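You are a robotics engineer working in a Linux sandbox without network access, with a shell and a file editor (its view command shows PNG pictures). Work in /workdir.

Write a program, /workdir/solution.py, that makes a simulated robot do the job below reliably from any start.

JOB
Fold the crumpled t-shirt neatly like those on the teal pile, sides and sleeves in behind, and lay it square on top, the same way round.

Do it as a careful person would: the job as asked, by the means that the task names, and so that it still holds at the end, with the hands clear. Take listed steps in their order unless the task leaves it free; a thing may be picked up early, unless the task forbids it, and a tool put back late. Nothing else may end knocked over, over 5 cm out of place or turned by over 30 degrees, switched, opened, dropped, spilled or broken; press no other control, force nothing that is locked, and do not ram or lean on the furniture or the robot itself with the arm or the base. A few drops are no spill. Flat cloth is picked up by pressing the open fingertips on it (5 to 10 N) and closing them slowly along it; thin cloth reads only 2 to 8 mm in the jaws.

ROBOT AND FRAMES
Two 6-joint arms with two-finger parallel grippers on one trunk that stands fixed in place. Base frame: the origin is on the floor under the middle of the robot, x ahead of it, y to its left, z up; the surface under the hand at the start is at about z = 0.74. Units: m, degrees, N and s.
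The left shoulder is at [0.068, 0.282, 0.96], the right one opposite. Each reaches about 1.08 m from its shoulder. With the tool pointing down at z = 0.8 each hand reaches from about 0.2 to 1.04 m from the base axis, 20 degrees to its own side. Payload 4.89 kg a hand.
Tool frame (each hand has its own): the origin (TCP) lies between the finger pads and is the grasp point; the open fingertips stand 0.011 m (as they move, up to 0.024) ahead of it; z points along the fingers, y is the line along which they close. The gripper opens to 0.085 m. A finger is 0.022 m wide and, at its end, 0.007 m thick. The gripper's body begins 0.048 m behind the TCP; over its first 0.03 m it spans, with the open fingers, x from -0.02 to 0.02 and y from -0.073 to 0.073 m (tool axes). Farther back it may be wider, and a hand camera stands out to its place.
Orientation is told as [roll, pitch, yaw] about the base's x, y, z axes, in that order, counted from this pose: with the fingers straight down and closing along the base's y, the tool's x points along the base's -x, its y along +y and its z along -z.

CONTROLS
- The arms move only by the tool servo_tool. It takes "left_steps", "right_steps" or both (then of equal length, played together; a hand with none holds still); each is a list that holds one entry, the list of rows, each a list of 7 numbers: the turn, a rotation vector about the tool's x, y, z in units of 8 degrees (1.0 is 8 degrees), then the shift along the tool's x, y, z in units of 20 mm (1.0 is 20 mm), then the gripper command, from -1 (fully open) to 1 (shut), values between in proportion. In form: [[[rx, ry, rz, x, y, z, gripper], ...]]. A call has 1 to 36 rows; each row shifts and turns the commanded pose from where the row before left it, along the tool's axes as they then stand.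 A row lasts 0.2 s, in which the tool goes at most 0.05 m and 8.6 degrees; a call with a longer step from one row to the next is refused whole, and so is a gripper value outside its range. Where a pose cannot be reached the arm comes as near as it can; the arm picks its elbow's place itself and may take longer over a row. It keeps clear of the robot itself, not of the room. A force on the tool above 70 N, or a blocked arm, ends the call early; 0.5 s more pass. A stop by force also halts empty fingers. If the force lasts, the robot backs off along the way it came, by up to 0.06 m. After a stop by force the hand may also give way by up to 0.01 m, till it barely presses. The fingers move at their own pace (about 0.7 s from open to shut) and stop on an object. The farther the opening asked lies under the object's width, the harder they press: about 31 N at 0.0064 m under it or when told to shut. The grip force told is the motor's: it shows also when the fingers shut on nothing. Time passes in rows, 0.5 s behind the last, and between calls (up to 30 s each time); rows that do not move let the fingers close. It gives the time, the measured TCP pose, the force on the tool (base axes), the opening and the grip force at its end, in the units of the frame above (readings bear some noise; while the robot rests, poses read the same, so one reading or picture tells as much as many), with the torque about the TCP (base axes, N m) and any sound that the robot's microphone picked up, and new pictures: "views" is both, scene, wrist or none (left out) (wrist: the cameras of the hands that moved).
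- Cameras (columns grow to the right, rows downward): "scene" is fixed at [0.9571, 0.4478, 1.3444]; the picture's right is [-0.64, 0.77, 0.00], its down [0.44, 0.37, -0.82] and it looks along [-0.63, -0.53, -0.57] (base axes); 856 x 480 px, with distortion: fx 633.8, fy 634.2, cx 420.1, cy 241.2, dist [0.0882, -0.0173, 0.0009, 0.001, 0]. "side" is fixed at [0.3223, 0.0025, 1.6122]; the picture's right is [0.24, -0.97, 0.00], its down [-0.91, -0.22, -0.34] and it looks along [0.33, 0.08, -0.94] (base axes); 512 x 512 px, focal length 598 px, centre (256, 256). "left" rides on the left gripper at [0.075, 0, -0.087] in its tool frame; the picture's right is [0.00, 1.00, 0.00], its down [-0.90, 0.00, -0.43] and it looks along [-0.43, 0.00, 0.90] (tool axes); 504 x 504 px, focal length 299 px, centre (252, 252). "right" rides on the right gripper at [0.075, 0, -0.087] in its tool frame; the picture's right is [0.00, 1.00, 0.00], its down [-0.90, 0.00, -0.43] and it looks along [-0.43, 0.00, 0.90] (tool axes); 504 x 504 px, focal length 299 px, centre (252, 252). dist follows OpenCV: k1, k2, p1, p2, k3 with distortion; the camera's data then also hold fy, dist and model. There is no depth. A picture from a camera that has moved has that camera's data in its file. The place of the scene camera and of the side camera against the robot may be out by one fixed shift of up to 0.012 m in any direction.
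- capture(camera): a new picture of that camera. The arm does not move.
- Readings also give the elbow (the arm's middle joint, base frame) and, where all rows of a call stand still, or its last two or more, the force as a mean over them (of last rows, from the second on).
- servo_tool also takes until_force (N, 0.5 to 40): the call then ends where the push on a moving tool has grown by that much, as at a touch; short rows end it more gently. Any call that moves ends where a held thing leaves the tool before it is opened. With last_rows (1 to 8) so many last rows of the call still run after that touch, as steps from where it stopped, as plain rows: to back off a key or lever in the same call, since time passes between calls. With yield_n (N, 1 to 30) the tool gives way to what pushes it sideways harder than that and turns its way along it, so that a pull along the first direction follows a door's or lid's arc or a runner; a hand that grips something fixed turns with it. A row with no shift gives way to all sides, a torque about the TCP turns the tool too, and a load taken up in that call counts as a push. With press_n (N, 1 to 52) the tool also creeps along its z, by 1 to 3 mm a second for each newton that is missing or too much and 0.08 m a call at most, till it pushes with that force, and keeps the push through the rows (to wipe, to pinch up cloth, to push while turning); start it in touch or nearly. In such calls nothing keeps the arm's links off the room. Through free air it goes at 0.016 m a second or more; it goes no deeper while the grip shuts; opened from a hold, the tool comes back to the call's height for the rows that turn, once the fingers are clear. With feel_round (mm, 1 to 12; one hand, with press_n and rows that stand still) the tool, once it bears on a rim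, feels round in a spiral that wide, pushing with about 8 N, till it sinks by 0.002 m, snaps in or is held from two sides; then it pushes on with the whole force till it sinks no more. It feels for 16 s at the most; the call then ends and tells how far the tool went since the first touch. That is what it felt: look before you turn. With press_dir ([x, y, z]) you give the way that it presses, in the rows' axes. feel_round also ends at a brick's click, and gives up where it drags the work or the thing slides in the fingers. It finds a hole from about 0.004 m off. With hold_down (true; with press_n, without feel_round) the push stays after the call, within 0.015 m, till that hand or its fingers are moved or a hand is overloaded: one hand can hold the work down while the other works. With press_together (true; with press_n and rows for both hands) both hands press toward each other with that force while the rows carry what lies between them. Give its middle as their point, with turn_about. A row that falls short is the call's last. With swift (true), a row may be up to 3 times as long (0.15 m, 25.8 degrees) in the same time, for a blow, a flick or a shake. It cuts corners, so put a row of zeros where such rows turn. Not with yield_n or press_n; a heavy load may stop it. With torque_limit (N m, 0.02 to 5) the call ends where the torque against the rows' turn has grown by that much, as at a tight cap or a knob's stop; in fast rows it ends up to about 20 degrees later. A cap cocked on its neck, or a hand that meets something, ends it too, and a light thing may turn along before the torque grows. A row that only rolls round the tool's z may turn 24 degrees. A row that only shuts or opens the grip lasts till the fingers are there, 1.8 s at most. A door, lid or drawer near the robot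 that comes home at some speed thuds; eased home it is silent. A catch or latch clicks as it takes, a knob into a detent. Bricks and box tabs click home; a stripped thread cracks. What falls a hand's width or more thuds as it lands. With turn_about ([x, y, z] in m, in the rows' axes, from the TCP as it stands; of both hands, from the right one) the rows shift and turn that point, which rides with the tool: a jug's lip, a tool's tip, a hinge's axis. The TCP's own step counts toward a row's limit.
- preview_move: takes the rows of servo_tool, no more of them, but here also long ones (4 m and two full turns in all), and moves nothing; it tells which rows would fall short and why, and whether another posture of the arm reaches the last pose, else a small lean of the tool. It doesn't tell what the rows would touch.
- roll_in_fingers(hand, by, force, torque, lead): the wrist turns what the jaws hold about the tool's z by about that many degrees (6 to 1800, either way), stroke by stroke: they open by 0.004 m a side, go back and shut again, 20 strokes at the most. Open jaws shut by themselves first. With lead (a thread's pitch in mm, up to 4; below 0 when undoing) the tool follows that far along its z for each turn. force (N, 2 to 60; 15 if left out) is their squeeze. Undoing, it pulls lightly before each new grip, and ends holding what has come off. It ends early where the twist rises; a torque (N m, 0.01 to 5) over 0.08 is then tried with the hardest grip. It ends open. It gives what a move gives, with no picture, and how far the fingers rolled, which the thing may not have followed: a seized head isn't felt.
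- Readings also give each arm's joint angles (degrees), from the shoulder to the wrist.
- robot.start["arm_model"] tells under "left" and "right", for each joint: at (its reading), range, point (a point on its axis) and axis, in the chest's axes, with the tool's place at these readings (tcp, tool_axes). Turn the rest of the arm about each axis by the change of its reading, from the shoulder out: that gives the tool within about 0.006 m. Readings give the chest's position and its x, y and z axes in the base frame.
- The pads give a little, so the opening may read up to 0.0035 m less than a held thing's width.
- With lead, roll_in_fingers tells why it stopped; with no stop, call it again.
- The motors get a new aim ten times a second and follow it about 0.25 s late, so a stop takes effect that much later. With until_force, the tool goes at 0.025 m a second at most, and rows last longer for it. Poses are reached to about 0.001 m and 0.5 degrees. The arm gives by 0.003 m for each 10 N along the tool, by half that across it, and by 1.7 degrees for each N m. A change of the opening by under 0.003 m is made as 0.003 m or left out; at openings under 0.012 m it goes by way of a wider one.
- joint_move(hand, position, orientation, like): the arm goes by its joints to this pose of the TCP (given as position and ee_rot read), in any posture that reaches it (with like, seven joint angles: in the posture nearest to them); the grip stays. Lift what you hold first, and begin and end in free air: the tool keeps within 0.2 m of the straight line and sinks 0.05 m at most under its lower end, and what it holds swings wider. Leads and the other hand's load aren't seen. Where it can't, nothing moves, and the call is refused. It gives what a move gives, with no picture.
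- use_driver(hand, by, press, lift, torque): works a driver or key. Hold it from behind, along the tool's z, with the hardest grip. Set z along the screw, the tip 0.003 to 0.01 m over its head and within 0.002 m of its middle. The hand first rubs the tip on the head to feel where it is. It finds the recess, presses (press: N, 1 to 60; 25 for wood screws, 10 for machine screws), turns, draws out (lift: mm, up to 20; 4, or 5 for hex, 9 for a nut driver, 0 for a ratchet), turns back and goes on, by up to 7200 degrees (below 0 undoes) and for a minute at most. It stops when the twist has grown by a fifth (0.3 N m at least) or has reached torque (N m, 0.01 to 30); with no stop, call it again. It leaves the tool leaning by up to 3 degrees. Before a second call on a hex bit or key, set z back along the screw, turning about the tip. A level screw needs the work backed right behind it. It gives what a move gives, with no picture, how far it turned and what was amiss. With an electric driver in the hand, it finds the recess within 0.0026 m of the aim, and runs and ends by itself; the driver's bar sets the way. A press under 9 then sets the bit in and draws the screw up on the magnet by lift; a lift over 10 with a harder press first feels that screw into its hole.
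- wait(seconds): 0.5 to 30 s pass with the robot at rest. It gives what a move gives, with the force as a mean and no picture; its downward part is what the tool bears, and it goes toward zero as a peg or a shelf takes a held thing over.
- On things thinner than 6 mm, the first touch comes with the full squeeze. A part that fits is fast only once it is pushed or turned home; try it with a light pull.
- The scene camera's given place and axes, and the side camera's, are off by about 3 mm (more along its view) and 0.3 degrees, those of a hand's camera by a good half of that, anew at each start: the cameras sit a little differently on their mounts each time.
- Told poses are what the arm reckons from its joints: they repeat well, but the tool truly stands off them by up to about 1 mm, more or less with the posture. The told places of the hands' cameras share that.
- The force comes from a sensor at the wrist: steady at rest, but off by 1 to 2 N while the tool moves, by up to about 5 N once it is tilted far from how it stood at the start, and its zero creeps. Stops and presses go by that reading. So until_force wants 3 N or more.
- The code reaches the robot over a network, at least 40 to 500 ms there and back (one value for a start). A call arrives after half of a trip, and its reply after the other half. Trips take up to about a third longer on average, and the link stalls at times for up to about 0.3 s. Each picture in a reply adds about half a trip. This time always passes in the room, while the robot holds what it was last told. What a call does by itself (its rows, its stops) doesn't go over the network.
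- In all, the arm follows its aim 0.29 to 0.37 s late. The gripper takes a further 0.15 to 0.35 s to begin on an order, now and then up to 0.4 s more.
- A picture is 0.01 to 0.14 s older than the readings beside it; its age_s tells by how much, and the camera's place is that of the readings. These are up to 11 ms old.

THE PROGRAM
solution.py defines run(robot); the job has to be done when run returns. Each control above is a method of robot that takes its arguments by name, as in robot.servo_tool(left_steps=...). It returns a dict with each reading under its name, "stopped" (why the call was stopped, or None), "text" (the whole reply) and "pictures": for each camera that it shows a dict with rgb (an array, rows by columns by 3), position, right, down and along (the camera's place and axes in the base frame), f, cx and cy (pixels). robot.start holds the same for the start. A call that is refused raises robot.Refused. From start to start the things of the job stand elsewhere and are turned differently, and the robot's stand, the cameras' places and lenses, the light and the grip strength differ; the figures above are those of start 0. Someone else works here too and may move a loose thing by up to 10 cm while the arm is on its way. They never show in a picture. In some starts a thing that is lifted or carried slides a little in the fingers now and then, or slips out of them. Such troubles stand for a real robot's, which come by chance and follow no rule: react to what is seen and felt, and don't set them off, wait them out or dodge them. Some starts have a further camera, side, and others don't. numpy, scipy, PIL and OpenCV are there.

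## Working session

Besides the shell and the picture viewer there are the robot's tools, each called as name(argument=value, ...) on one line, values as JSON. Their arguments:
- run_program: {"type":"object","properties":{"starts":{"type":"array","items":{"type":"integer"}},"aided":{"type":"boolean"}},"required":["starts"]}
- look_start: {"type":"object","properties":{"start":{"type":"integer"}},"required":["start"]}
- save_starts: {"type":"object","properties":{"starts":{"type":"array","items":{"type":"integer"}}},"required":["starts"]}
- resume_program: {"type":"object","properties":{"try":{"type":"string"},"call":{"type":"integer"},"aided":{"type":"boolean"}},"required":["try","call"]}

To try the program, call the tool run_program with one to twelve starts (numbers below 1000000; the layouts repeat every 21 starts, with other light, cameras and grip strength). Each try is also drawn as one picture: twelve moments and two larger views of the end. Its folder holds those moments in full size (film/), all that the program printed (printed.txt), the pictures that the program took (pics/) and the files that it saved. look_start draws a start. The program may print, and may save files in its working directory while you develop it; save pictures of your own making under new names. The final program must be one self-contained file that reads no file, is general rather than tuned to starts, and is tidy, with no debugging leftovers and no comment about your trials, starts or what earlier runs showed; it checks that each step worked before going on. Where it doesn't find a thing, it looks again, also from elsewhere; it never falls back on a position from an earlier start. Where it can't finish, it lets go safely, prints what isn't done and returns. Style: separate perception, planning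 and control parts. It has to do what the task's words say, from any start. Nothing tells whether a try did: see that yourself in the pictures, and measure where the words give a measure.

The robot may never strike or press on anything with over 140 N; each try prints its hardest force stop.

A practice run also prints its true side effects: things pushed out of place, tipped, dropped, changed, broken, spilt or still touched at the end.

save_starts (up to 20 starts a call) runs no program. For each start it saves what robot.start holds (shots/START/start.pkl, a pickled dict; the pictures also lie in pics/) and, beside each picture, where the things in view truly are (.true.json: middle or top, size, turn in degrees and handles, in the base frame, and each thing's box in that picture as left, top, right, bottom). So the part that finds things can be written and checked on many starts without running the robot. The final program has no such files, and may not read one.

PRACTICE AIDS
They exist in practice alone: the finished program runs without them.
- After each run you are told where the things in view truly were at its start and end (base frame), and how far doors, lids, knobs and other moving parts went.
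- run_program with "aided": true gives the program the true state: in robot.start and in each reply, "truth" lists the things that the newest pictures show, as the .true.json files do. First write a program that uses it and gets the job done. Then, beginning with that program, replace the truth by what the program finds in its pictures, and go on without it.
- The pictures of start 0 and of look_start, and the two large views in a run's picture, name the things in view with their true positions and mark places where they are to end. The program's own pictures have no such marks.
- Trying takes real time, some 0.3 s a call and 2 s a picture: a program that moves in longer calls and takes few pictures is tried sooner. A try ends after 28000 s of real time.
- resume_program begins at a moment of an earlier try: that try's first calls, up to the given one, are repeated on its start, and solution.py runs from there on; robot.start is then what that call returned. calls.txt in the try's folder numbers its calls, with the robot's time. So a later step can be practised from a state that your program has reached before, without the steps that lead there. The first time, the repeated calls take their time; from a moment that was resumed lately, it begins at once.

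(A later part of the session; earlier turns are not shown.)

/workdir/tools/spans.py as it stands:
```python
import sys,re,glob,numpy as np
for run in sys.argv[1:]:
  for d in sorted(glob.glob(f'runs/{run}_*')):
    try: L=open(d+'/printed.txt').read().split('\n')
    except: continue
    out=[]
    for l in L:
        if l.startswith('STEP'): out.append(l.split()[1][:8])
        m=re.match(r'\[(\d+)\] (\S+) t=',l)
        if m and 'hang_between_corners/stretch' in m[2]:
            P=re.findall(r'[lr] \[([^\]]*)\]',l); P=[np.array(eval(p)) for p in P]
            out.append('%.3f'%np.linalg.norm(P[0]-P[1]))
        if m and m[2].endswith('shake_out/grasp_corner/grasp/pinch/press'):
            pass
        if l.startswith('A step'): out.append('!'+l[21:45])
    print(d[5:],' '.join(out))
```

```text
............................................................................................................................................................................................................................................................................................................................................................................................................................................................................................................................................................................................................................................................................................................................................................................................................................................................................................................................................................................................................................................................................................................................................................................................................................................................................................................................................................................................................................................................................................................................................................

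start 55: the program ran to its end; ended at 220 s after 55 calls; force stops 0; side effects: none; picture: runs/033_start55/film.png
truly, at the start (base frame, m): teal t-shirt middle [0.739, 0.331, 0.766], its own corners (two of the hem, then the upper outer ends) [[0.697, 0.287, 0.746], [0.703, 0.341, 0.742], [0.761, 0.304, 0.741], [0.678, 0.464, 0.747]], the middle of its top edge [0.76, 0.382, 0.742], 20% lying open; folded teal t-shirt middle [0.653, 0.01, 0.771], turned -104.0 degrees; folded teal t-shirt middle [0.663, 0.009, 0.75], turned -107.0 degrees
truly, at the end (base frame, m): teal t-shirt middle [0.654, 0.009, 0.794], its own corners (two of the hem, then the upper outer ends) [[0.782, 0.049, 0.787], [0.742, -0.064, 0.797], [0.696, 0.029, 0.791], [0.69, -0.042, 0.801]], the middle of its top edge [0.772, -0.023, 0.784], 28% lying open; folded teal t-shirt middle [0.653, 0.01, 0.771], turned -104.0 degrees; folded teal t-shirt middle [0.663, 0.009, 0.75], turned -107.0 degrees
ss_fold/grasp/pinch/press t=201.4 real=1599 l [0.622, 0.352, 0.769] [0, 0, -61] F7 g7.5 | r [0.679, 0.248, 0.769] [0, 0, 119] F7 g7.1 
[51] work/stack t=207.7 real=1690 l [0.8, 0.038, 1.056] [0, 0, -104] F1 g7.1 | r [0.768, -0.083, 1.059] [0, 0, 76] F1 g6.8 
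HOVER ([0.656, 0.012], -14.0)
HOVER ([0.658, 0.01], -14.0)
[53] work/stack t=212.9 real=1761 l [0.571, 0.097, 0.821] [40, 0, -104] F3 g6.8 | r [0.54, -0.028, 0.82] [-40, 0, 76] F3 g6.8 
[54] work/stack/release t=215.6 real=1785 l [0.542, 0.104, 0.891] [40, 1, -104] F2 g22.1 | r [0.511, -0.02, 0.89] [-40, 0, 76] F3 g21.8 
[55] work/stack/inspect t=219.7 real=1789 l [0.478, 0.36, 1.124] [0, 0, 0] F1 g84.7 | r [0.67, 0.007, 1.175] [0, 3, 0] F2 g84.7 
INSPECT True pile ([0.658, 0.008], -14.0) print ([0.011, -0.01], np.float64(0.5)) extent [-0.12  -0.108] [0.128 0.11 ] None
WIDTHS [(0.096, -0.096, 0.192), (0.096, -0.097, 0.193), (0.101, -0.105, 0.205), (0.105, -0.108, 0.213), (0.11, -0.107, 0.216)]
The t-shirt lies folded on the pile.
............................................................................................................................................................................................................................................................................................................................................................................................................................................................................................................................................................................................................................................................................................................................................................................................................................................................................................................................................................................................................................................................................................................................................................................................................................................................................................................................................................................................................................................................................................................................................................

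start 56: the program ran to its end; ended at 593 s after 166 calls; force stops 1, the hardest at 70 N; side effects: shirt is still touched; picture: runs/033_start56/film.png
truly, at the start (base frame, m): teal t-shirt middle [0.741, 0.222, 0.766], its own corners (two of the hem, then the upper outer ends) [[0.683, 0.205, 0.746], [0.715, 0.249, 0.742], [0.746, 0.187, 0.741], [0.757, 0.367, 0.747]], the middle of its top edge [0.785, 0.255, 0.742], 20% lying open; folded teal t-shirt middle [0.778, -0.124, 0.771], turned -106.0 degrees; folded teal t-shirt middle [0.787, -0.125, 0.75], turned -109.0 degrees
truly, at the end (base frame, m): teal t-shirt middle [0.585, -0.033, 1.059], its own corners (two of the hem, then the upper outer ends) [[0.55, -0.038, 0.975], [0.531, -0.02, 0.808], [0.62, -0.064, 0.852], [0.61, -0.009, 1.359]], the middle of its top edge [0.592, -0.062, 1.096], 11% lying open; folded teal t-shirt middle [0.78, -0.113, 0.771], turned -105.0 degrees; folded teal t-shirt middle [0.79, -0.118, 0.75], turned -108.0 degrees
576.5 real=3857 l [0.802, 0.306, 1.075] [0, 0, -140] F1 g2.6 | r [0.48, -0.36, 1.125] [0, 0, 0] F1 g40.3 
[162] work/shake_out/trail t=579.0 real=3867 l [1.014, 0.489, 0.795] [7, 10, -140] F0 g2.6 | r [0.48, -0.36, 1.125] [0, 0, 0] F1 g40.3 
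[163] work/shake_out/glance t=582.0 real=3879 l [1.014, 0.489, 0.795] [7, 10, -140] F1 g2.6 | r [0.617, 0.044, 1.306] [12, -6, -1] F1 g85.1 
[164] work/shake_out/release t=585.0 real=3889 l [1.011, 0.488, 0.864] [11, 15, -139] F1 g35.2 | r [0.618, 0.044, 1.306] [12, -6, -1] F1 g85.1 
[165] work/look/look t=589.8 real=3904 l [0.68, 0.244, 1.306] [0, 0, 0] F1 g85.1 | r [0.751, -0.116, 1.174] [0, -1, 0] F1 g85.1 
[166] work/look/look t=592.9 real=3914 l [0.584, 0.04, 1.365] [0, -13, 0] F1 g85.1 | r [0.794, -0.24, 1.175] [0, 3, 0] F2 g85.1 
ROOM 0.532 1.296 0.824
SHIRT area 0.072 whole False mark None hem None corners [[0.646, -0.22], [0.646, -0.212]] pile ([0.784, -0.116], -15.5)
STEP shake_out 
Not done: the t-shirt does not lie folded on the pile.
............................................................................................................................................................................................................................................................................................................................................................................................................................................................................................................................................................................................................................................................................................................................................................................................................................................................................................................................................................................................................................................................................................................................................................................................................................................................................................................................................................................................................................................................................................................................................................

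start 57: the program ran to its end; ended at 184 s after 48 calls; force stops 0; side effects: none; picture: runs/033_start57/film.png
truly, at the start (base frame, m): teal t-shirt middle [0.495, -0.041, 0.766], its own corners (two of the hem, then the upper outer ends) [[0.443, -0.071, 0.746], [0.463, -0.021, 0.742], [0.508, -0.073, 0.741], [0.476, 0.104, 0.747]], the middle of its top edge [0.53, 0.001, 0.742], 20% lying open; folded teal t-shirt middle [0.482, -0.278, 0.771], turned -99.0 degrees; folded teal t-shirt middle [0.491, -0.283, 0.75], turned -102.0 degrees
truly, at the end (base frame, m): teal t-shirt middle [0.476, -0.276, 0.796], its own corners (two of the hem, then the upper outer ends) [[0.591, -0.247, 0.789], [0.549, -0.332, 0.799], [0.534, -0.258, 0.792], [0.52, -0.336, 0.8]], the middle of its top edge [0.597, -0.293, 0.783], 27% lying open; folded teal t-shirt middle [0.482, -0.278, 0.771], turned -99.0 degrees; folded teal t-shirt middle [0.491, -0.283, 0.75], turned -102.0 degrees
p/pinch/press t=166.4 real=1433 l [0.656, 0.117, 0.768] [0, 0, -60] F7 g8.1 | r [0.717, 0.014, 0.769] [0, 0, 120] F6 g8.1 
[44] work/stack t=173.1 real=1521 l [0.62, -0.233, 1.058] [4, -4, -99] F1 g7.7 | r [0.603, -0.359, 1.059] [0, 0, 81] F2 g7.7 
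HOVER ([0.486, -0.277], -9.0)
HOVER ([0.484, -0.281], -9.0)
[46] work/stack t=177.8 real=1599 l [0.392, -0.199, 0.822] [30, 0, -99] F2 g7.7 | r [0.379, -0.321, 0.826] [-14, 8, 80] F2 g7.7 
[47] work/stack/release t=180.3 real=1631 l [0.363, -0.194, 0.891] [30, 0, -99] F1 g21.7 | r [0.349, -0.317, 0.895] [-14, 8, 80] F0 g22.3 
[48] work/stack/inspect t=184.0 real=1635 l [0.48, 0.36, 1.124] [0, 0, 0] F1 g85.3 | r [0.556, -0.276, 1.175] [0, 10, 0] F0 g85.3 
INSPECT True pile ([0.482, -0.277], -9.0) print ([0.011, -0.004], np.float64(-3.0)) extent [-0.123 -0.108] [0.118 0.103] None
WIDTHS [(0.096, -0.088, 0.185), (0.096, -0.099, 0.195), (0.098, -0.104, 0.202), (0.102, -0.107, 0.209), (0.102, -0.108, 0.209)]
The t-shirt lies folded on the pile.
............................................................................................................................................................................................................................................................................................................................................................................................................................................................................................................................................................................................................................................................................................................................................................................................................................................................................................................................................................................................................................................................................................................................................................................................................................................................................................................................................................................................................................................................................................................................................................

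start 61: the program ran to its end; ended at 216 s after 48 calls; force stops 0; side effects: none; picture: runs/033_start61/film.png
truly, at the start (base frame, m): teal t-shirt middle [0.643, 0.009, 0.766], its own corners (two of the hem, then the upper outer ends) [[0.584, -0.001, 0.746], [0.62, 0.039, 0.742], [0.645, -0.026, 0.741], [0.673, 0.152, 0.747]], the middle of its top edge [0.69, 0.038, 0.742], 20% lying open; folded teal t-shirt middle [0.595, -0.364, 0.771], turned -81.0 degrees; folded teal t-shirt middle [0.606, -0.352, 0.75], turned -84.0 degrees
truly, at the end (base frame, m): teal t-shirt middle [0.584, -0.369, 0.794], its own corners (two of the hem, then the upper outer ends) [[0.677, -0.324, 0.803], [0.71, -0.402, 0.788], [0.612, -0.338, 0.787], [0.628, -0.389, 0.792]], the middle of its top edge [0.697, -0.348, 0.791], 28% lying open; folded teal t-shirt middle [0.595, -0.364, 0.771], turned -81.0 degrees; folded teal t-shirt middle [0.606, -0.352, 0.75], turned -84.0 degrees
grasp/pinch/press t=197.3 real=1698 l [0.63, 0.117, 0.769] [0, 0, -59] F7 g6.7 | r [0.691, 0.015, 0.769] [0, 0, 121] F6 g7.6 
[44] work/stack t=203.9 real=1795 l [0.71, -0.278, 1.054] [14, -20, -84] F3 g6.7 | r [0.734, -0.409, 1.056] [0, 0, 98] F3 g7.6 
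HOVER ([0.598, -0.359], 8.5)
HOVER ([0.6, -0.361], 9.0)
[46] work/stack t=208.8 real=1864 l [0.492, -0.315, 0.824] [21, 0, -82] F2 g6.7 | r [0.511, -0.441, 0.823] [-20, 0, 98] F2 g7.6 
[47] work/stack/release t=211.3 real=1885 l [0.464, -0.319, 0.894] [20, 0, -82] F1 g21.6 | r [0.481, -0.446, 0.893] [-20, 0, 98] F2 g22.3 
[48] work/stack/inspect t=215.5 real=1893 l [0.478, 0.36, 1.124] [0, 0, 0] F1 g84.8 | r [0.674, -0.366, 1.174] [0, 10, 0] F1 g84.8 
INSPECT True pile ([0.598, -0.365], 8.5) print ([-0.001, -0.004], np.float64(-1.0)) extent [-0.125 -0.106] [0.112 0.107] None
WIDTHS [(0.097, -0.1, 0.197), (0.099, -0.103, 0.202), (0.104, -0.105, 0.209), (0.107, -0.106, 0.212), (0.104, -0.105, 0.209)]
The t-shirt lies folded on the pile.
............................................................................................................................................................................................................................................................................................................................................................................................................................................................................................................................................................................................................................................................................................................................................................................................................................................................................................................................................................................................................................................................................................................................................................................................................................................................................................................................................................................................................................................................................................................................................................

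start 62: the program ran to its end; ended at 214 s after 48 calls; force stops 0; side effects: none; picture: runs/033_start62/film.png
truly, at the start (base frame, m): teal t-shirt middle [0.646, 0.297, 0.766], its own corners (two of the hem, then the upper outer ends) [[0.587, 0.296, 0.746], [0.629, 0.33, 0.742], [0.643, 0.262, 0.741], [0.699, 0.433, 0.747]], the middle of its top edge [0.698, 0.318, 0.742], 20% lying open; folded teal t-shirt middle [0.601, -0.128, 0.771], turned -95.0 degrees; folded teal t-shirt middle [0.61, -0.13, 0.75], turned -98.0 degrees
truly, at the end (base frame, m): teal t-shirt middle [0.605, -0.127, 0.794], its own corners (two of the hem, then the upper outer ends) [[0.718, -0.078, 0.786], [0.7, -0.215, 0.793], [0.661, -0.113, 0.787], [0.655, -0.169, 0.806]], the middle of its top edge [0.722, -0.136, 0.781], 28% lying open; folded teal t-shirt middle [0.601, -0.128, 0.771], turned -95.0 degrees; folded teal t-shirt middle [0.61, -0.13, 0.75], turned -98.0 degrees
] work/stack/grasp_cross_fold/grasp/pinch/press t=195.0 real=1743 l [0.63, 0.292, 0.769] [0, 0, -60] F7 g6.7 | r [0.69, 0.189, 0.77] [0, 0, 120] F6 g6.7 
[44] work/stack t=201.7 real=1812 l [0.74, -0.074, 1.058] [5, -3, -95] F1 g6.7 | r [0.732, -0.2, 1.06] [0, 0, 85] F1 g6.4 
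HOVER ([0.605, -0.125], -5.5)
HOVER None
[46] work/stack t=207.0 real=1860 l [0.508, -0.053, 0.821] [40, 0, -96] F3 g6.7 | r [0.495, -0.18, 0.82] [-40, 0, 85] F1 g6.4 
[47] work/stack/release t=209.6 real=1880 l [0.478, -0.05, 0.89] [40, 0, -96] F3 g21.5 | r [0.465, -0.177, 0.89] [-40, 0, 84] F1 g22.3 
[48] work/stack/inspect t=213.5 real=1884 l [0.478, 0.36, 1.125] [0, 0, 0] F1 g85.3 | r [0.682, -0.127, 1.174] [0, 10, 0] F1 g84.7 
INSPECT True pile ([0.607, -0.127], -5.5) print ([0.022, -0.002], np.float64(-1.0)) extent [-0.114 -0.113] [0.126 0.114] None
WIDTHS [(0.094, -0.1, 0.193), (0.101, -0.099, 0.2), (0.103, -0.106, 0.21), (0.112, -0.111, 0.223), (0.111, -0.112, 0.223)]
The t-shirt lies folded on the pile.
............................................................................................................................................................................................................................................................................................................................................................................................................................................................................................................................................................................................................................................................................................................................................................................................................................................................................................................................................................................................................................................................................................................................................................................................................................................................................................................................................................................................................................................................................................................................................................
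```

```bash
cd /workdir; python3 tools/spans.py 033; for s in 46 53 56; do echo == $s; grep -v '^\[' runs/033_start$s/printed.txt | grep -v '^\.\.\.' | cut -c1-200; done
```

```text
033_start43 shake_ou 0.510 spread tuck_rig tuck_lef draw_nea stack
033_start46 shake_ou 0.523 spread shake_ou 0.499 0.539 !the left hand fell short shake_ou 0.533 !the left hand fell short shake_ou 0.578 0.537 spread shake_ou shake_ou
033_start47 shake_ou 0.516 spread tuck_rig tuck_lef stack
033_start49 shake_ou 0.474 spread tuck_rig tuck_lef stack
033_start50 shake_ou 0.536 spread tuck_rig tuck_lef draw_nea stack
033_start51 shake_ou 0.544 spread tuck_rig tuck_lef stack
033_start53 !the left hand fell short !the left hand fell short shake_ou !stopped in row 4 (left h shake_ou !stopped in row 7 (left h shake_ou !stopped in row 7 (left h shake_ou !stopped in row 7 (left h shake_ou !stopped in row 7 (left h shake_ou !stopped in row 7 (left h shake_ou !stopped in row 7 (left h shake_ou !stopped in row 7 (left h shake_ou !stopped in row 7 (left h shake_ou !stopped in row 7 (left h shake_ou !stopped in row 7 (left h shake_ou
033_start55 shake_ou 0.540 spread tuck_rig tuck_lef draw_nea stack
033_start56 shake_ou 0.472 !the left hand holds no c shake_ou !the shirt has moved. shake_ou !the shirt has moved. shake_ou shake_ou !the shirt has moved. shake_ou shake_ou !the left hand holds no c shake_ou shake_ou 0.487 0.522 0.528 shake_ou !the left hand fell short shake_ou shake_ou shake_ou !the left hand holds no c shake_ou shake_ou shake_ou
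033_start57 shake_ou 0.516 spread tuck_rig tuck_lef stack
033_start61 shake_ou 0.515 spread tuck_rig tuck_lef stack
033_start62 shake_ou 0.509 spread tuck_rig tuck_lef stack
== 46
ROOM 0.532 1.288 0.930
SHIRT area 0.034 whole True mark None hem None corners [[0.752, 0.246], [0.79, 0.408]] pile ([0.818, 0.044], 26.5)
STEP shake_out 
ROOM 0.532 1.288 0.930
SHIRT area 0.131 whole True mark None hem ([0.565, 0.415], 6.3) corners [[0.584, 0.244], [0.546, 0.586]] pile ([0.818, 0.044], 26.5)
STEP spread 
SHIRT area 0.104 whole True mark None hem ([0.542, 0.451], 0.0) corners [[0.542, 0.29], [0.542, 0.612]] pile ([0.818, 0.044], 26.5)
STEP shake_out 
A step did not work: the left hand fell short.
ROOM 0.532 1.288 0.930
SHIRT area 0.045 whole True mark None hem None corners [[0.636, 0.23], [0.634, 0.304]] pile ([0.816, 0.038], 31.5)
STEP shake_out 
A step did not work: the left hand fell short.
ROOM 0.532 1.288 0.930
SHIRT area 0.057 whole True mark None hem None corners [[0.592, 0.232], [0.646, 0.33]] pile ([0.814, 0.04], 32.0)
STEP shake_out 
ROOM 0.532 1.288 0.930
SHIRT area 0.125 whole True mark None hem ([0.57, 0.433], 2.8) corners [[0.578, 0.268], [0.562, 0.598]] pile ([0.814, 0.04], 32.0)
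STEP spread 
SHIRT area 0.104 whole True mark None hem None corners [[0.54, 0.316], [0.542, 0.62]] pile ([0.816, 0.038], 31.5)
STEP shake_out 
ROOM 0.532 1.288 0.930
SHIRT area 0.055 whole True mark None hem None corners [[0.698, 0.24], [0.682, 0.37]] pile ([0.816, 0.038], 31.5)
STEP shake_out 
Not done: the t-shirt does not lie folded on the pile.
== 53
A step did not work: the left hand fell short.
A step did not work: the left hand fell short.
ROOM 0.372 0.884 0.470
SHIRT area 0.033 whole True mark None hem None corners [[0.3, 0.012], [0.376, 0.208]] pile ([0.52, -0.326], 15.5)
STEP shake_out 
A step did not work: stopped in row 4 (left hand): the arm was blocked (hand on something outside); the commanded pose is now the measured one.
ROOM 0.372 0.884 0.470
SHIRT area 0.069 whole True mark None hem None corners [[0.404, -0.03], [0.388, 0.016]] pile ([0.52, -0.326], 15.5)
STEP shake_out 
A step did not work: stopped in row 7 (left hand): the arm was blocked (hand on something outside); the commanded pose is now the measured one.
ROOM 0.372 0.884 0.470
SHIRT area 0.075 whole True mark ([0.646, 0.094], -34.5) hem None corners [[0.426, -0.044], [0.39, 0.066]] pile ([0.52, -0.326], 15.5)
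  OUTLINE collar 0.063 length 0.115 spread False | left print 0.206 hem 0.150 min 0.120 out 0.057 tucked False | right print 0.240 hem 0.251 min 0.200 out 0.022 tucked False
STEP shake_out 
A step did not work: stopped in row 7 (left hand): the arm was blocked (hand on something outside); the commanded pose is now the measured one.
ROOM 0.372 0.884 0.470
SHIRT area 0.069 whole True mark ([0.652, 0.098], -34.5) hem None corners [[0.49, -0.114], [0.426, 0.072]] pile ([0.52, -0.326], 15.5)
  OUTLINE collar 0.066 length 0.108 spread False | left print 0.198 hem 0.103 min 0.100 out 0.050 tucked False | right print 0.238 hem 0.273 min 0.192 out 0.023 tucked False
STEP shake_out 
A step did not work: stopped in row 7 (left hand): the arm was blocked (hand on something outside); the commanded pose is now the measured one.
ROOM 0.372 0.884 0.470
SHIRT area 0.071 whole True mark ([0.654, 0.104], -32.5) hem None corners [[0.452, -0.066], [0.424, 0.074]] pile ([0.52, -0.326], 15.5)
  OUTLINE collar 0.066 length 0.110 spread False | left print 0.196 hem 0.077 min 0.096 out 0.041 tucked False | right print 0.240 hem 0.268 min 0.200 out 0.021 tucked False
STEP shake_out 
A step did not work: stopped in row 7 (left hand): the arm was blocked (hand on something outside); the commanded pose is now the measured one.
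ROOM 0.372 0.884 0.470
SHIRT area 0.068 whole True mark ([0.66, 0.108], -34.5) hem None corners [[0.5, -0.108], [0.442, 0.08]] pile ([0.52, -0.326], 15.5)
  OUTLINE collar 0.063 length 0.109 spread False | left print 0.190 hem 0.101 min 0.101 out 0.059 tucked False | right print 0.241 hem 0.284 min 0.196 out 0.021 tucked False
STEP shake_out 
A step did not work: stopped in row 7 (left hand): the arm was blocked (hand on something outside); the commanded pose is now the measured one.
ROOM 0.372 0.884 0.470
SHIRT area 0.071 whole True mark ([0.654, 0.108], -35.0) hem None corners [[0.46, -0.072], [0.434, 0.068]] pile ([0.52, -0.326], 15.5)
  OUTLINE collar 0.070 length 0.109 spread False | left print 0.196 hem 0.097 min 0.101 out 0.059 tucked False | right print 0.244 hem 0.279 min 0.204 out 0.019 tucked False
STEP shake_out 
A step did not work: stopped in row 7 (left hand): the arm was blocked (hand on something outside); the commanded pose is now the measured one.
ROOM 0.372 0.884 0.470
SHIRT area 0.071 whole True mark ([0.66, 0.104], -36.5) hem None corners [[0.494, -0.11], [0.442, 0.068]] pile ([0.52, -0.326], 15.5)
  OUTLINE collar 0.071 length 0.112 spread False | left print 0.202 hem 0.105 min 0.101 out 0.063 tucked False | right print 0.246 hem 0.266 min 0.212 out 0.019 tucked False
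STEP shake_out 
A step did not work: stopped in row 7 (left hand): the arm was blocked (hand on something outside); the commanded pose is now the measured one.
ROOM 0.372 0.884 0.470
SHIRT area 0.062 whole True mark None hem None corners [[0.482, -0.108], [0.454, 0.072]] pile ([0.52, -0.326], 15.5)
STEP shake_out 
A step did not work: stopped in row 7 (left hand): the arm was blocked (hand on something outside); the commanded pose is now the measured one.
ROOM 0.372 0.884 0.470
SHIRT area 0.065 whole True mark None hem None corners [[0.496, -0.114], [0.44, 0.07]] pile ([0.52, -0.326], 15.5)
STEP shake_out 
A step did not work: stopped in row 7 (left hand): the arm was blocked (hand on something outside); the commanded pose is now the measured one.
ROOM 0.372 0.884 0.470
SHIRT area 0.06 whole True mark ([0.682, 0.122], -36.0) hem None corners [[0.506, -0.084], [0.49, 0.108]] pile ([0.52, -0.326], 15.5)
  OUTLINE collar 0.063 length 0.095 spread False | left print 0.173 hem 0.125 min 0.102 out 0.050 tucked False | right print 0.239 hem 0.278 min 0.200 out 0.018 tucked False
STEP shake_out 
A step did not work: stopped in row 7 (left hand): the arm was blocked (hand on something outside); the commanded pose is now the measured one.
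ROOM 0.372 0.884 0.470
SHIRT area 0.068 whole True mark ([0.694, 0.112], -36.0) hem None corners [[0.522, -0.1], [0.458, 0.084]] pile ([0.52, -0.326], 15.5)
  OUTLINE collar 0.061 length 0.117 spread False | left print 0.178 hem 0.155 min 0.101 out 0.054 tucked False | right print 0.240 hem 0.290 min 0.189 out 0.024 tucked False
STEP shake_out 
Not done: the t-shirt does not lie folded on the pile.
== 56
ROOM 0.532 1.296 0.824
SHIRT area 0.033 whole True mark None hem None corners [[0.64, 0.158], [0.682, 0.32]] pile ([0.78, -0.126], -16.5)
STEP shake_out 
A step did not work: the left hand holds no cloth.
ROOM 0.532 1.296 0.824
SHIRT area 0.011 whole True mark None hem None corners [[0.646, 0.054], [0.646, 0.066]] pile ([0.78, -0.128], -16.5)
STEP shake_out 
A step did not work: the shirt has moved.
ROOM 0.532 1.296 0.824
SHIRT area 0.206 whole False mark None hem None corners [[0.62, -0.336], [0.648, -0.266]] pile ([0.78, -0.128], -16.5)
STEP shake_out 
A step did not work: the shirt has moved.
ROOM 0.532 1.296 0.824
SHIRT area 0.182 whole True mark None hem None corners [[0.702, -0.292], [0.716, -0.248]] pile ([0.78, -0.128], -16.0)
STEP shake_out 
ROOM 0.532 1.296 0.824
SHIRT area 0.1 whole False mark None hem None corners [[0.554, -0.292], [0.556, -0.236]] pile ([0.78, -0.128], -16.5)
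STEP shake_out 
A step did not work: the shirt has moved.
ROOM 0.532 1.296 0.824
SHIRT area 0.213 whole True mark None hem None corners [[0.71, -0.362], [0.71, -0.242]] pile ([0.78, -0.128], -16.5)
STEP shake_out 
ROOM 0.532 1.296 0.824
SHIRT area 0.09 whole False mark None hem None corners [[0.782, -0.272], [0.782, -0.264]] pile ([0.78, -0.128], -16.5)
STEP shake_out 
A step did not work: the left hand holds no cloth.
ROOM 0.532 1.296 0.824
SHIRT area 0.223 whole False mark None hem None corners [[0.656, -0.258], [0.656, -0.226]] pile ([0.78, -0.124], -15.0)
STEP shake_out 
ROOM 0.532 1.296 0.824
SHIRT area 0.117 whole False mark None hem None corners [[0.52, -0.19], [0.52, -0.17]] pile ([0.78, -0.124], -15.0)
STEP shake_out 
ROOM 0.532 1.296 0.824
SHIRT area 0.066 whole False mark None hem None corners [[0.828, -0.282], [0.954, -0.084]] pile ([0.78, -0.124], -15.0)
STEP shake_out 
A step did not work: the left hand fell short.
ROOM 0.532 1.296 0.824
SHIRT area 0.149 whole True mark None hem None corners [[0.814, -0.276], [0.814, -0.268]] pile ([0.78, -0.124], -15.0)
STEP shake_out 
ROOM 0.532 1.296 0.824
SHIRT area 0.087 whole False mark None hem None corners [[0.622, -0.234], [0.622, -0.208]] pile ([0.78, -0.124], -15.0)
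STEP shake_out 
ROOM 0.532 1.296 0.824
SHIRT area 0.065 whole False mark None hem None corners [[0.754, -0.274], [0.744, -0.25]] pile ([0.78, -0.124], -15.0)
STEP shake_out 
A step did not work: the left hand holds no cloth.
ROOM 0.532 1.296 0.824
SHIRT area 0.222 whole True mark None hem None corners [[0.736, -0.328], [0.694, -0.234]] pile ([0.78, -0.122], -14.0)
STEP shake_out 
ROOM 0.532 1.296 0.824
SHIRT area 0.034 whole False mark None hem None corners [[0.678, -0.254], [0.674, -0.22]] pile ([0.782, -0.116], -15.0)
STEP shake_out 
ROOM 0.532 1.296 0.824
SHIRT area 0.072 whole False mark None hem None corners [[0.646, -0.22], [0.646, -0.212]] pile ([0.784, -0.116], -15.5)
STEP shake_out 
Not done: the t-shirt does not lie folded on the pile.
```

```bash
cd /workdir; grep -E '^\[' runs/033_start53/printed.txt | head -32 | cut -c1-330; echo; grep -E '^\[' runs/033_start56/printed.txt | head -30 | cut -c1-330
```

```text
[1] work/look/look/survey t=2.3 real=4 l [0.672, 0.36, 1.305] [0, 5, 0] F0 g85.1 | r [0.672, -0.26, 1.305] [0, 5, 0] F0 g85.1 
[2] work/look/look t=4.7 real=9 l [0.667, 0.345, 1.304] [1, 12, 0] F1 g85.1 | r [0.665, -0.267, 1.293] [0, 5, 0] F1 g85.1  REACH row 2 (row 2: joint 3 at its end (1 is at the shoulder); short by 0.013 m and 7.0 degrees)
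[3] work/put_down/let_go t=5.7 real=10 l [0.666, 0.346, 1.303] [1, 13, 0] F1 g85.1 | r [0.665, -0.266, 1.293] [0, 5, 0] F1 g85.1  REACH row 1 (row 1: joint 3 at its end (1 is at the shoulder); short by 0.003 m and 6.0 degrees)
[4] work/put_down/let_go t=7.2 real=12 l [0.666, 0.346, 1.302] [1, 13, 0] F1 g40.3 | r [0.665, -0.266, 1.293] [0, 5, 0] F1 g39.6  REACH row 1 (row 1: joint 3 at its end (1 is at the shoulder); short by 0.003 m and 6.0 degrees)
[5] work/put_down/let_go t=8.2 real=13 l [0.665, 0.346, 1.301] [2, 14, 0] F1 g40.3 | r [0.665, -0.266, 1.292] [0, 5, 0] F0 g39.6  REACH row 1 (row 1: joint 3 at its end (1 is at the shoulder); short by 0.008 m and 7.0 degrees)
[6] work/put_down/let_go t=10.1 real=15 l [0.664, 0.346, 1.3] [2, 14, 0] F1 g40.3 | r [0.48, -0.36, 1.126] [0, 0, 0] F1 g39.6 
[7] work/put_down/let_go t=10.9 real=17 l [0.662, 0.346, 1.298] [2, 14, 0] F1 g40.3 | r [0.48, -0.36, 1.126] [0, 0, 0] F0 g39.6  REACH row 1 (row 1: joint 3 at its end (1 is at the shoulder); short by 0.008 m and 7.0 degrees)
[8] work/look/look t=12.5 real=20 l [0.652, 0.327, 1.297] [2, 16, 0] F1 g85.1 | r [0.495, -0.356, 1.132] [0, 1, 0] F1 g85.1  REACH row 1 (row 1: joint 3 at its end (1 is at the shoulder); short by 0.021 m and 2.0 degrees)
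[9] work/put_down/let_go t=13.6 real=22 l [0.651, 0.327, 1.297] [2, 16, 0] F1 g85.1 | r [0.495, -0.356, 1.132] [0, 1, 0] F1 g85.1  REACH row 1 (row 1: joint 3 at its end (1 is at the shoulder); short by 0.003 m and 6.0 degrees)
[10] work/put_down/let_go t=15.1 real=23 l [0.65, 0.327, 1.296] [2, 17, 0] F1 g40.0 | r [0.495, -0.356, 1.132] [0, 1, 0] F1 g39.6  REACH row 1 (row 1: joint 3 at its end (1 is at the shoulder); short by 0.003 m and 6.0 degrees)
[11] work/put_down/let_go t=16.0 real=25 l [0.648, 0.327, 1.293] [2, 17, 0] F1 g40.0 | r [0.495, -0.356, 1.132] [0, 1, 0] F0 g39.6  REACH row 1 (row 1: joint 3 at its end (1 is at the shoulder); short by 0.01 m and 6.0 degrees)
[12] work/put_down/let_go t=16.9 real=26 l [0.65, 0.328, 1.292] [2, 17, 0] F1 g40.0 | r [0.48, -0.36, 1.125] [0, 0, 0] F1 g39.6 
[13] work/put_down/let_go t=17.8 real=27 l [0.648, 0.327, 1.291] [2, 18, 0] F2 g40.0 | r [0.48, -0.36, 1.125] [0, 0, 0] F0 g39.6  REACH row 1 (row 1: joint 3 at its end (1 is at the shoulder); short by 0.009 m and 6.0 degrees)
[14] work/look/look t=20.1 real=32 l [0.507, 0.066, 1.305] [0, 10, 0] F1 g85.1 | r [0.594, -0.328, 1.174] [0, 10, 0] F0 g85.1 
[15] work/shake_out/grasp_corner/grasp t=24.4 real=39 l [0.382, 0.192, 0.868] [0, 0, 103] F1 g39.6 | r [0.48, -0.36, 1.125] [0, 0, 0] F0 g39.6 
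[16] work/shake_out/grasp_corner/grasp/pinch t=26.0 real=48 l [0.382, 0.192, 0.767] [0, 0, 103] F1 g39.6 | r [0.48, -0.361, 1.125] [0, 0, 0] F0 g39.6 
[17] work/shake_out/grasp_corner/grasp/pinch/press t=34.1 real=147 l [0.382, 0.191, 0.766] [0, 0, 103] F6 g3.2 | r [0.48, -0.36, 1.125] [0, 0, 0] F0 g39.6 
[18] work/shake_out/trail t=43.8 real=277 l [0.742, 0.233, 0.882] [5, 2, 50] F1 g3.2 | r [0.48, -0.36, 1.125] [0, 0, 0] F0 g39.6 
[19] work/shake_out/trail t=46.5 real=316 l [0.78, 0.281, 0.805] [24, 13, 53] F2 g3.2 | r [0.481, -0.36, 1.124] [0, 0, 0] F1 g39.6 stopped in row 4 (left hand): the arm was blocked (hand on something outside); the command
[20] work/put_down/release t=49.0 real=353 l [0.78, 0.281, 0.806] [24, 13, 53] F2 g3.2 | r [0.481, -0.36, 1.194] [0, 0, 0] F1 g34.7 
[21] work/put_down/lay_aside/trail t=59.3 real=469 l [0.694, 0.179, 0.948] [0, 0, 50] F1 g3.2 | r [0.48, -0.36, 1.125] [0, 0, 0] F0 g34.7 
[22] work/put_down/lay_aside/trail t=62.4 real=506 l [0.78, 0.282, 0.805] [24, 13, 53] F2 g3.2 | r [0.482, -0.361, 1.123] [0, 0, 0] F0 g34.7 stopped in row 6 (left hand): the arm was blocked (hand on something outside); the command
[23] work/put_down/let_go t=63.3 real=517 l [0.778, 0.282, 0.806] [21, 11, 52] F2 g3.2 | r [0.481, -0.361, 1.124] [0, 0, 0] F1 g34.7 
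[24] work/put_down/let_go t=66.2 real=532 l [0.778, 0.282, 0.922] [21, 11, 52] F2 g40.0 | r [0.481, -0.361, 1.123] [0, 0, 0] F0 g39.6 
[25] work/put_down/let_go t=68.9 real=534 l [0.496, 0.358, 1.118] [7, 41, 3] F3 g40.0 | r [0.482, -0.361, 1.123] [0, 0, 0] F0 g39.6 
[26] work/put_down/let_go t=69.8 real=535 l [0.496, 0.358, 1.119] [7, 42, 3] F3 g40.0 | r [0.48, -0.36, 1.125] [0, 0, 0] F1 g39.6 
[27] work/put_down/let_go t=70.6 real=536 l [0.496, 0.358, 1.118] [7, 42, 3] F3 g40.0 | r [0.48, -0.36, 1.125] [0, 0, 0] F0 g39.6 
[28] work/look/look t=74.7 real=540 l [0.481, 0.072, 1.306] [0, 10, 0] F1 g85.1 | r [0.595, -0.326, 1.175] [0, 10, 0] F1 g85.1 
[29] work/look/look t=76.5 real=543 l [0.516, 0.053, 1.365] [0, -1, 0] F1 g85.1 | r [0.594, -0.326, 1.175] [0, 10, 0] F1 g85.1 
[30] work/shake_out/grasp_corner/grasp t=80.7 real=550 l [0.773, 0.275, 0.87] [0, -8, 64] F0 g39.6 | r [0.48, -0.359, 1.125] [0, 0, 0] F0 g40.3 
[31] work/shake_out/grasp_corner/grasp/pinch t=82.3 real=555 l [0.772, 0.276, 0.769] [0, -8, 64] F1 g39.6 | r [0.48, -0.359, 1.125] [0, 0, 0] F0 g40.3 
[32] work/shake_out/grasp_corner/grasp/pinch/press t=85.4 real=588 l [0.772, 0.276, 0.767] [0, -8, 64] F6 g4.3 | r [0.48, -0.359, 1.125] [0, 0, 0] F0 g40.3 

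[1] work/look/look/survey t=2.6 real=5 l [0.672, 0.361, 1.305] [0, 5, 0] F1 g85.1 | r [0.672, -0.26, 1.305] [0, 5, 0] F1 g85.1 
[2] work/look/look t=5.3 real=10 l [0.689, 0.219, 1.305] [0, 0, 0] F1 g85.1 | r [0.75, -0.128, 1.175] [0, -1, 0] F1 g85.1 
[3] work/shake_out/grasp_corner/grasp t=8.9 real=16 l [0.746, 0.345, 0.868] [0, 0, 72] F0 g40.0 | r [0.479, -0.359, 1.124] [0, 0, 0] F1 g40.3 
[4] work/shake_out/grasp_corner/grasp/pinch t=10.5 real=24 l [0.745, 0.344, 0.768] [0, 0, 72] F0 g40.0 | r [0.479, -0.359, 1.124] [0, 0, 0] F1 g40.3 
[5] work/shake_out/grasp_corner/grasp/pinch/press t=13.6 real=67 l [0.747, 0.344, 0.766] [0, 0, 72] F6 g3.2 | r [0.479, -0.359, 1.124] [0, 0, 0] F0 g40.3 
[6] work/shake_out/trail t=24.1 real=220 l [0.986, 0.452, 0.853] [-4, -4, 40] F1 g3.2 | r [0.48, -0.36, 1.126] [0, 0, 0] F1 g40.3 
[7] work/shake_out/trail t=25.3 real=234 l [1.015, 0.478, 0.793] [-7, -10, 40] F1 g3.2 | r [0.48, -0.36, 1.124] [0, 0, 0] F1 g40.3 
[8] work/shake_out/glance t=28.3 real=268 l [1.015, 0.478, 0.794] [-7, -10, 40] F1 g3.2 | r [0.618, 0.045, 1.305] [11, -5, 0] F1 g84.8 
[9] work/shake_out/grasp_corner/grasp t=31.8 real=309 l [1.015, 0.478, 0.794] [-7, -10, 40] F1 g3.2 | r [0.713, 0.144, 0.869] [0, 0, 88] F1 g40.3 
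[10] work/shake_out/grasp_corner/grasp/pinch t=33.4 real=328 l [1.015, 0.478, 0.794] [-7, -10, 40] F1 g3.2 | r [0.71, 0.145, 0.768] [0, 0, 89] F1 g40.3 
[11] work/shake_out/grasp_corner/grasp/pinch/press t=36.7 real=373 l [1.015, 0.478, 0.794] [-7, -10, 40] F1 g3.2 | r [0.711, 0.145, 0.767] [0, 0, 89] F7 g3.5 
[12] work/shake_out/hang_between_corners t=43.8 real=496 l [0.543, 0.478, 1.244] [0, 0, 90] F1 g3.2 | r [0.544, 0.049, 1.242] [0, 0, 90] F1 g3.5 
[13] work/shake_out/hang_between_corners/stretch t=46.4 real=528 l [0.544, 0.479, 1.244] [0, 0, 90] F1 g0.0 | r [0.545, 0.007, 1.242] [0, 0, 90] F2 g3.5 stopped in row 11 (left hand): the force on the tool passed its limit at 70 N (the reading
[14] work/put_down t=55.0 real=621 l [0.994, 0.465, 1.075] [1, -24, 0] F2 g40.0 | r [0.668, 0.184, 0.828] [0, 0, 90] F2 g3.5 
[15] work/put_down/let_go t=56.0 real=630 l [0.994, 0.465, 1.075] [1, -24, 0] F2 g40.0 | r [0.668, 0.184, 0.827] [0, 0, 90] F1 g3.5 
[16] work/put_down/let_go t=58.7 real=652 l [0.994, 0.465, 1.075] [1, -24, 0] F1 g40.0 | r [0.669, 0.184, 0.925] [0, 0, 90] F1 g40.3 
[17] work/put_down/let_go t=62.0 real=679 l [0.48, 0.359, 1.124] [0, 0, 0] F1 g40.0 | r [0.668, 0.184, 0.925] [0, 0, 90] F1 g40.3 
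[18] work/put_down/let_go t=66.4 real=711 l [0.48, 0.359, 1.124] [0, 0, 0] F1 g40.0 | r [0.482, -0.36, 1.125] [0, 0, 0] F1 g40.3 
[19] work/put_down/let_go t=67.3 real=718 l [0.48, 0.36, 1.126] [0, 0, 0] F1 g40.0 | r [0.482, -0.36, 1.125] [0, 0, 0] F1 g40.3 
[20] work/look/look t=70.8 real=746 l [0.668, 0.207, 1.304] [0, 1, 0] F1 g85.1 | r [0.749, -0.126, 1.174] [0, -1, 0] F1 g85.1 
[21] work/shake_out/grasp_corner/grasp t=74.2 real=775 l [0.663, 0.058, 0.868] [0, 0, -29] F1 g40.0 | r [0.479, -0.36, 1.125] [0, 0, 0] F0 g40.3 
[22] work/put_down/let_go t=75.5 real=785 l [0.662, 0.058, 0.868] [0, 0, -29] F1 g40.3 | r [0.479, -0.359, 1.125] [0, 0, 0] F0 g40.3 
[23] work/put_down/let_go t=77.7 real=803 l [0.662, 0.058, 0.925] [0, 0, -29] F1 g40.0 | r [0.479, -0.359, 1.125] [0, 0, 0] F1 g40.3 
[24] work/put_down/let_go t=80.3 real=832 l [0.481, 0.36, 1.124] [0, 0, 0] F2 g40.0 | r [0.479, -0.359, 1.125] [0, 0, 0] F1 g40.3 
[25] work/put_down/let_go t=81.2 real=844 l [0.48, 0.361, 1.124] [0, 0, 0] F1 g40.0 | r [0.481, -0.36, 1.125] [0, 0, 0] F1 g40.3 
[26] work/put_down/let_go t=82.2 real=850 l [0.481, 0.36, 1.125] [0, 0, 0] F2 g40.0 | r [0.481, -0.36, 1.125] [0, 0, 0] F1 g40.3 
[27] work/look/look t=85.0 real=872 l [0.633, 0.026, 1.305] [0, -7, 0] F1 g85.1 | r [0.791, -0.255, 1.176] [0, 3, 0] F1 g85.1 
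[28] work/look/look t=87.1 real=890 l [0.605, -0.043, 1.364] [-15, -14, 2] F2 g85.1 | r [0.791, -0.33, 1.176] [0, 4, 0] F1 g85.1 
[29] work/shake_out/grasp_corner/grasp t=91.0 real=928 l [0.66, -0.273, 0.869] [0, -8, -32] F1 g40.0 | r [0.48, -0.359, 1.124] [0, 0, 0] F1 g40.3 
[30] work/put_down/let_go t=92.3 real=939 l [0.66, -0.273, 0.869] [0, -8, -32] F1 g40.0 | r [0.48, -0.359, 1.124] [0, 0, 0] F1 g40.3 
```

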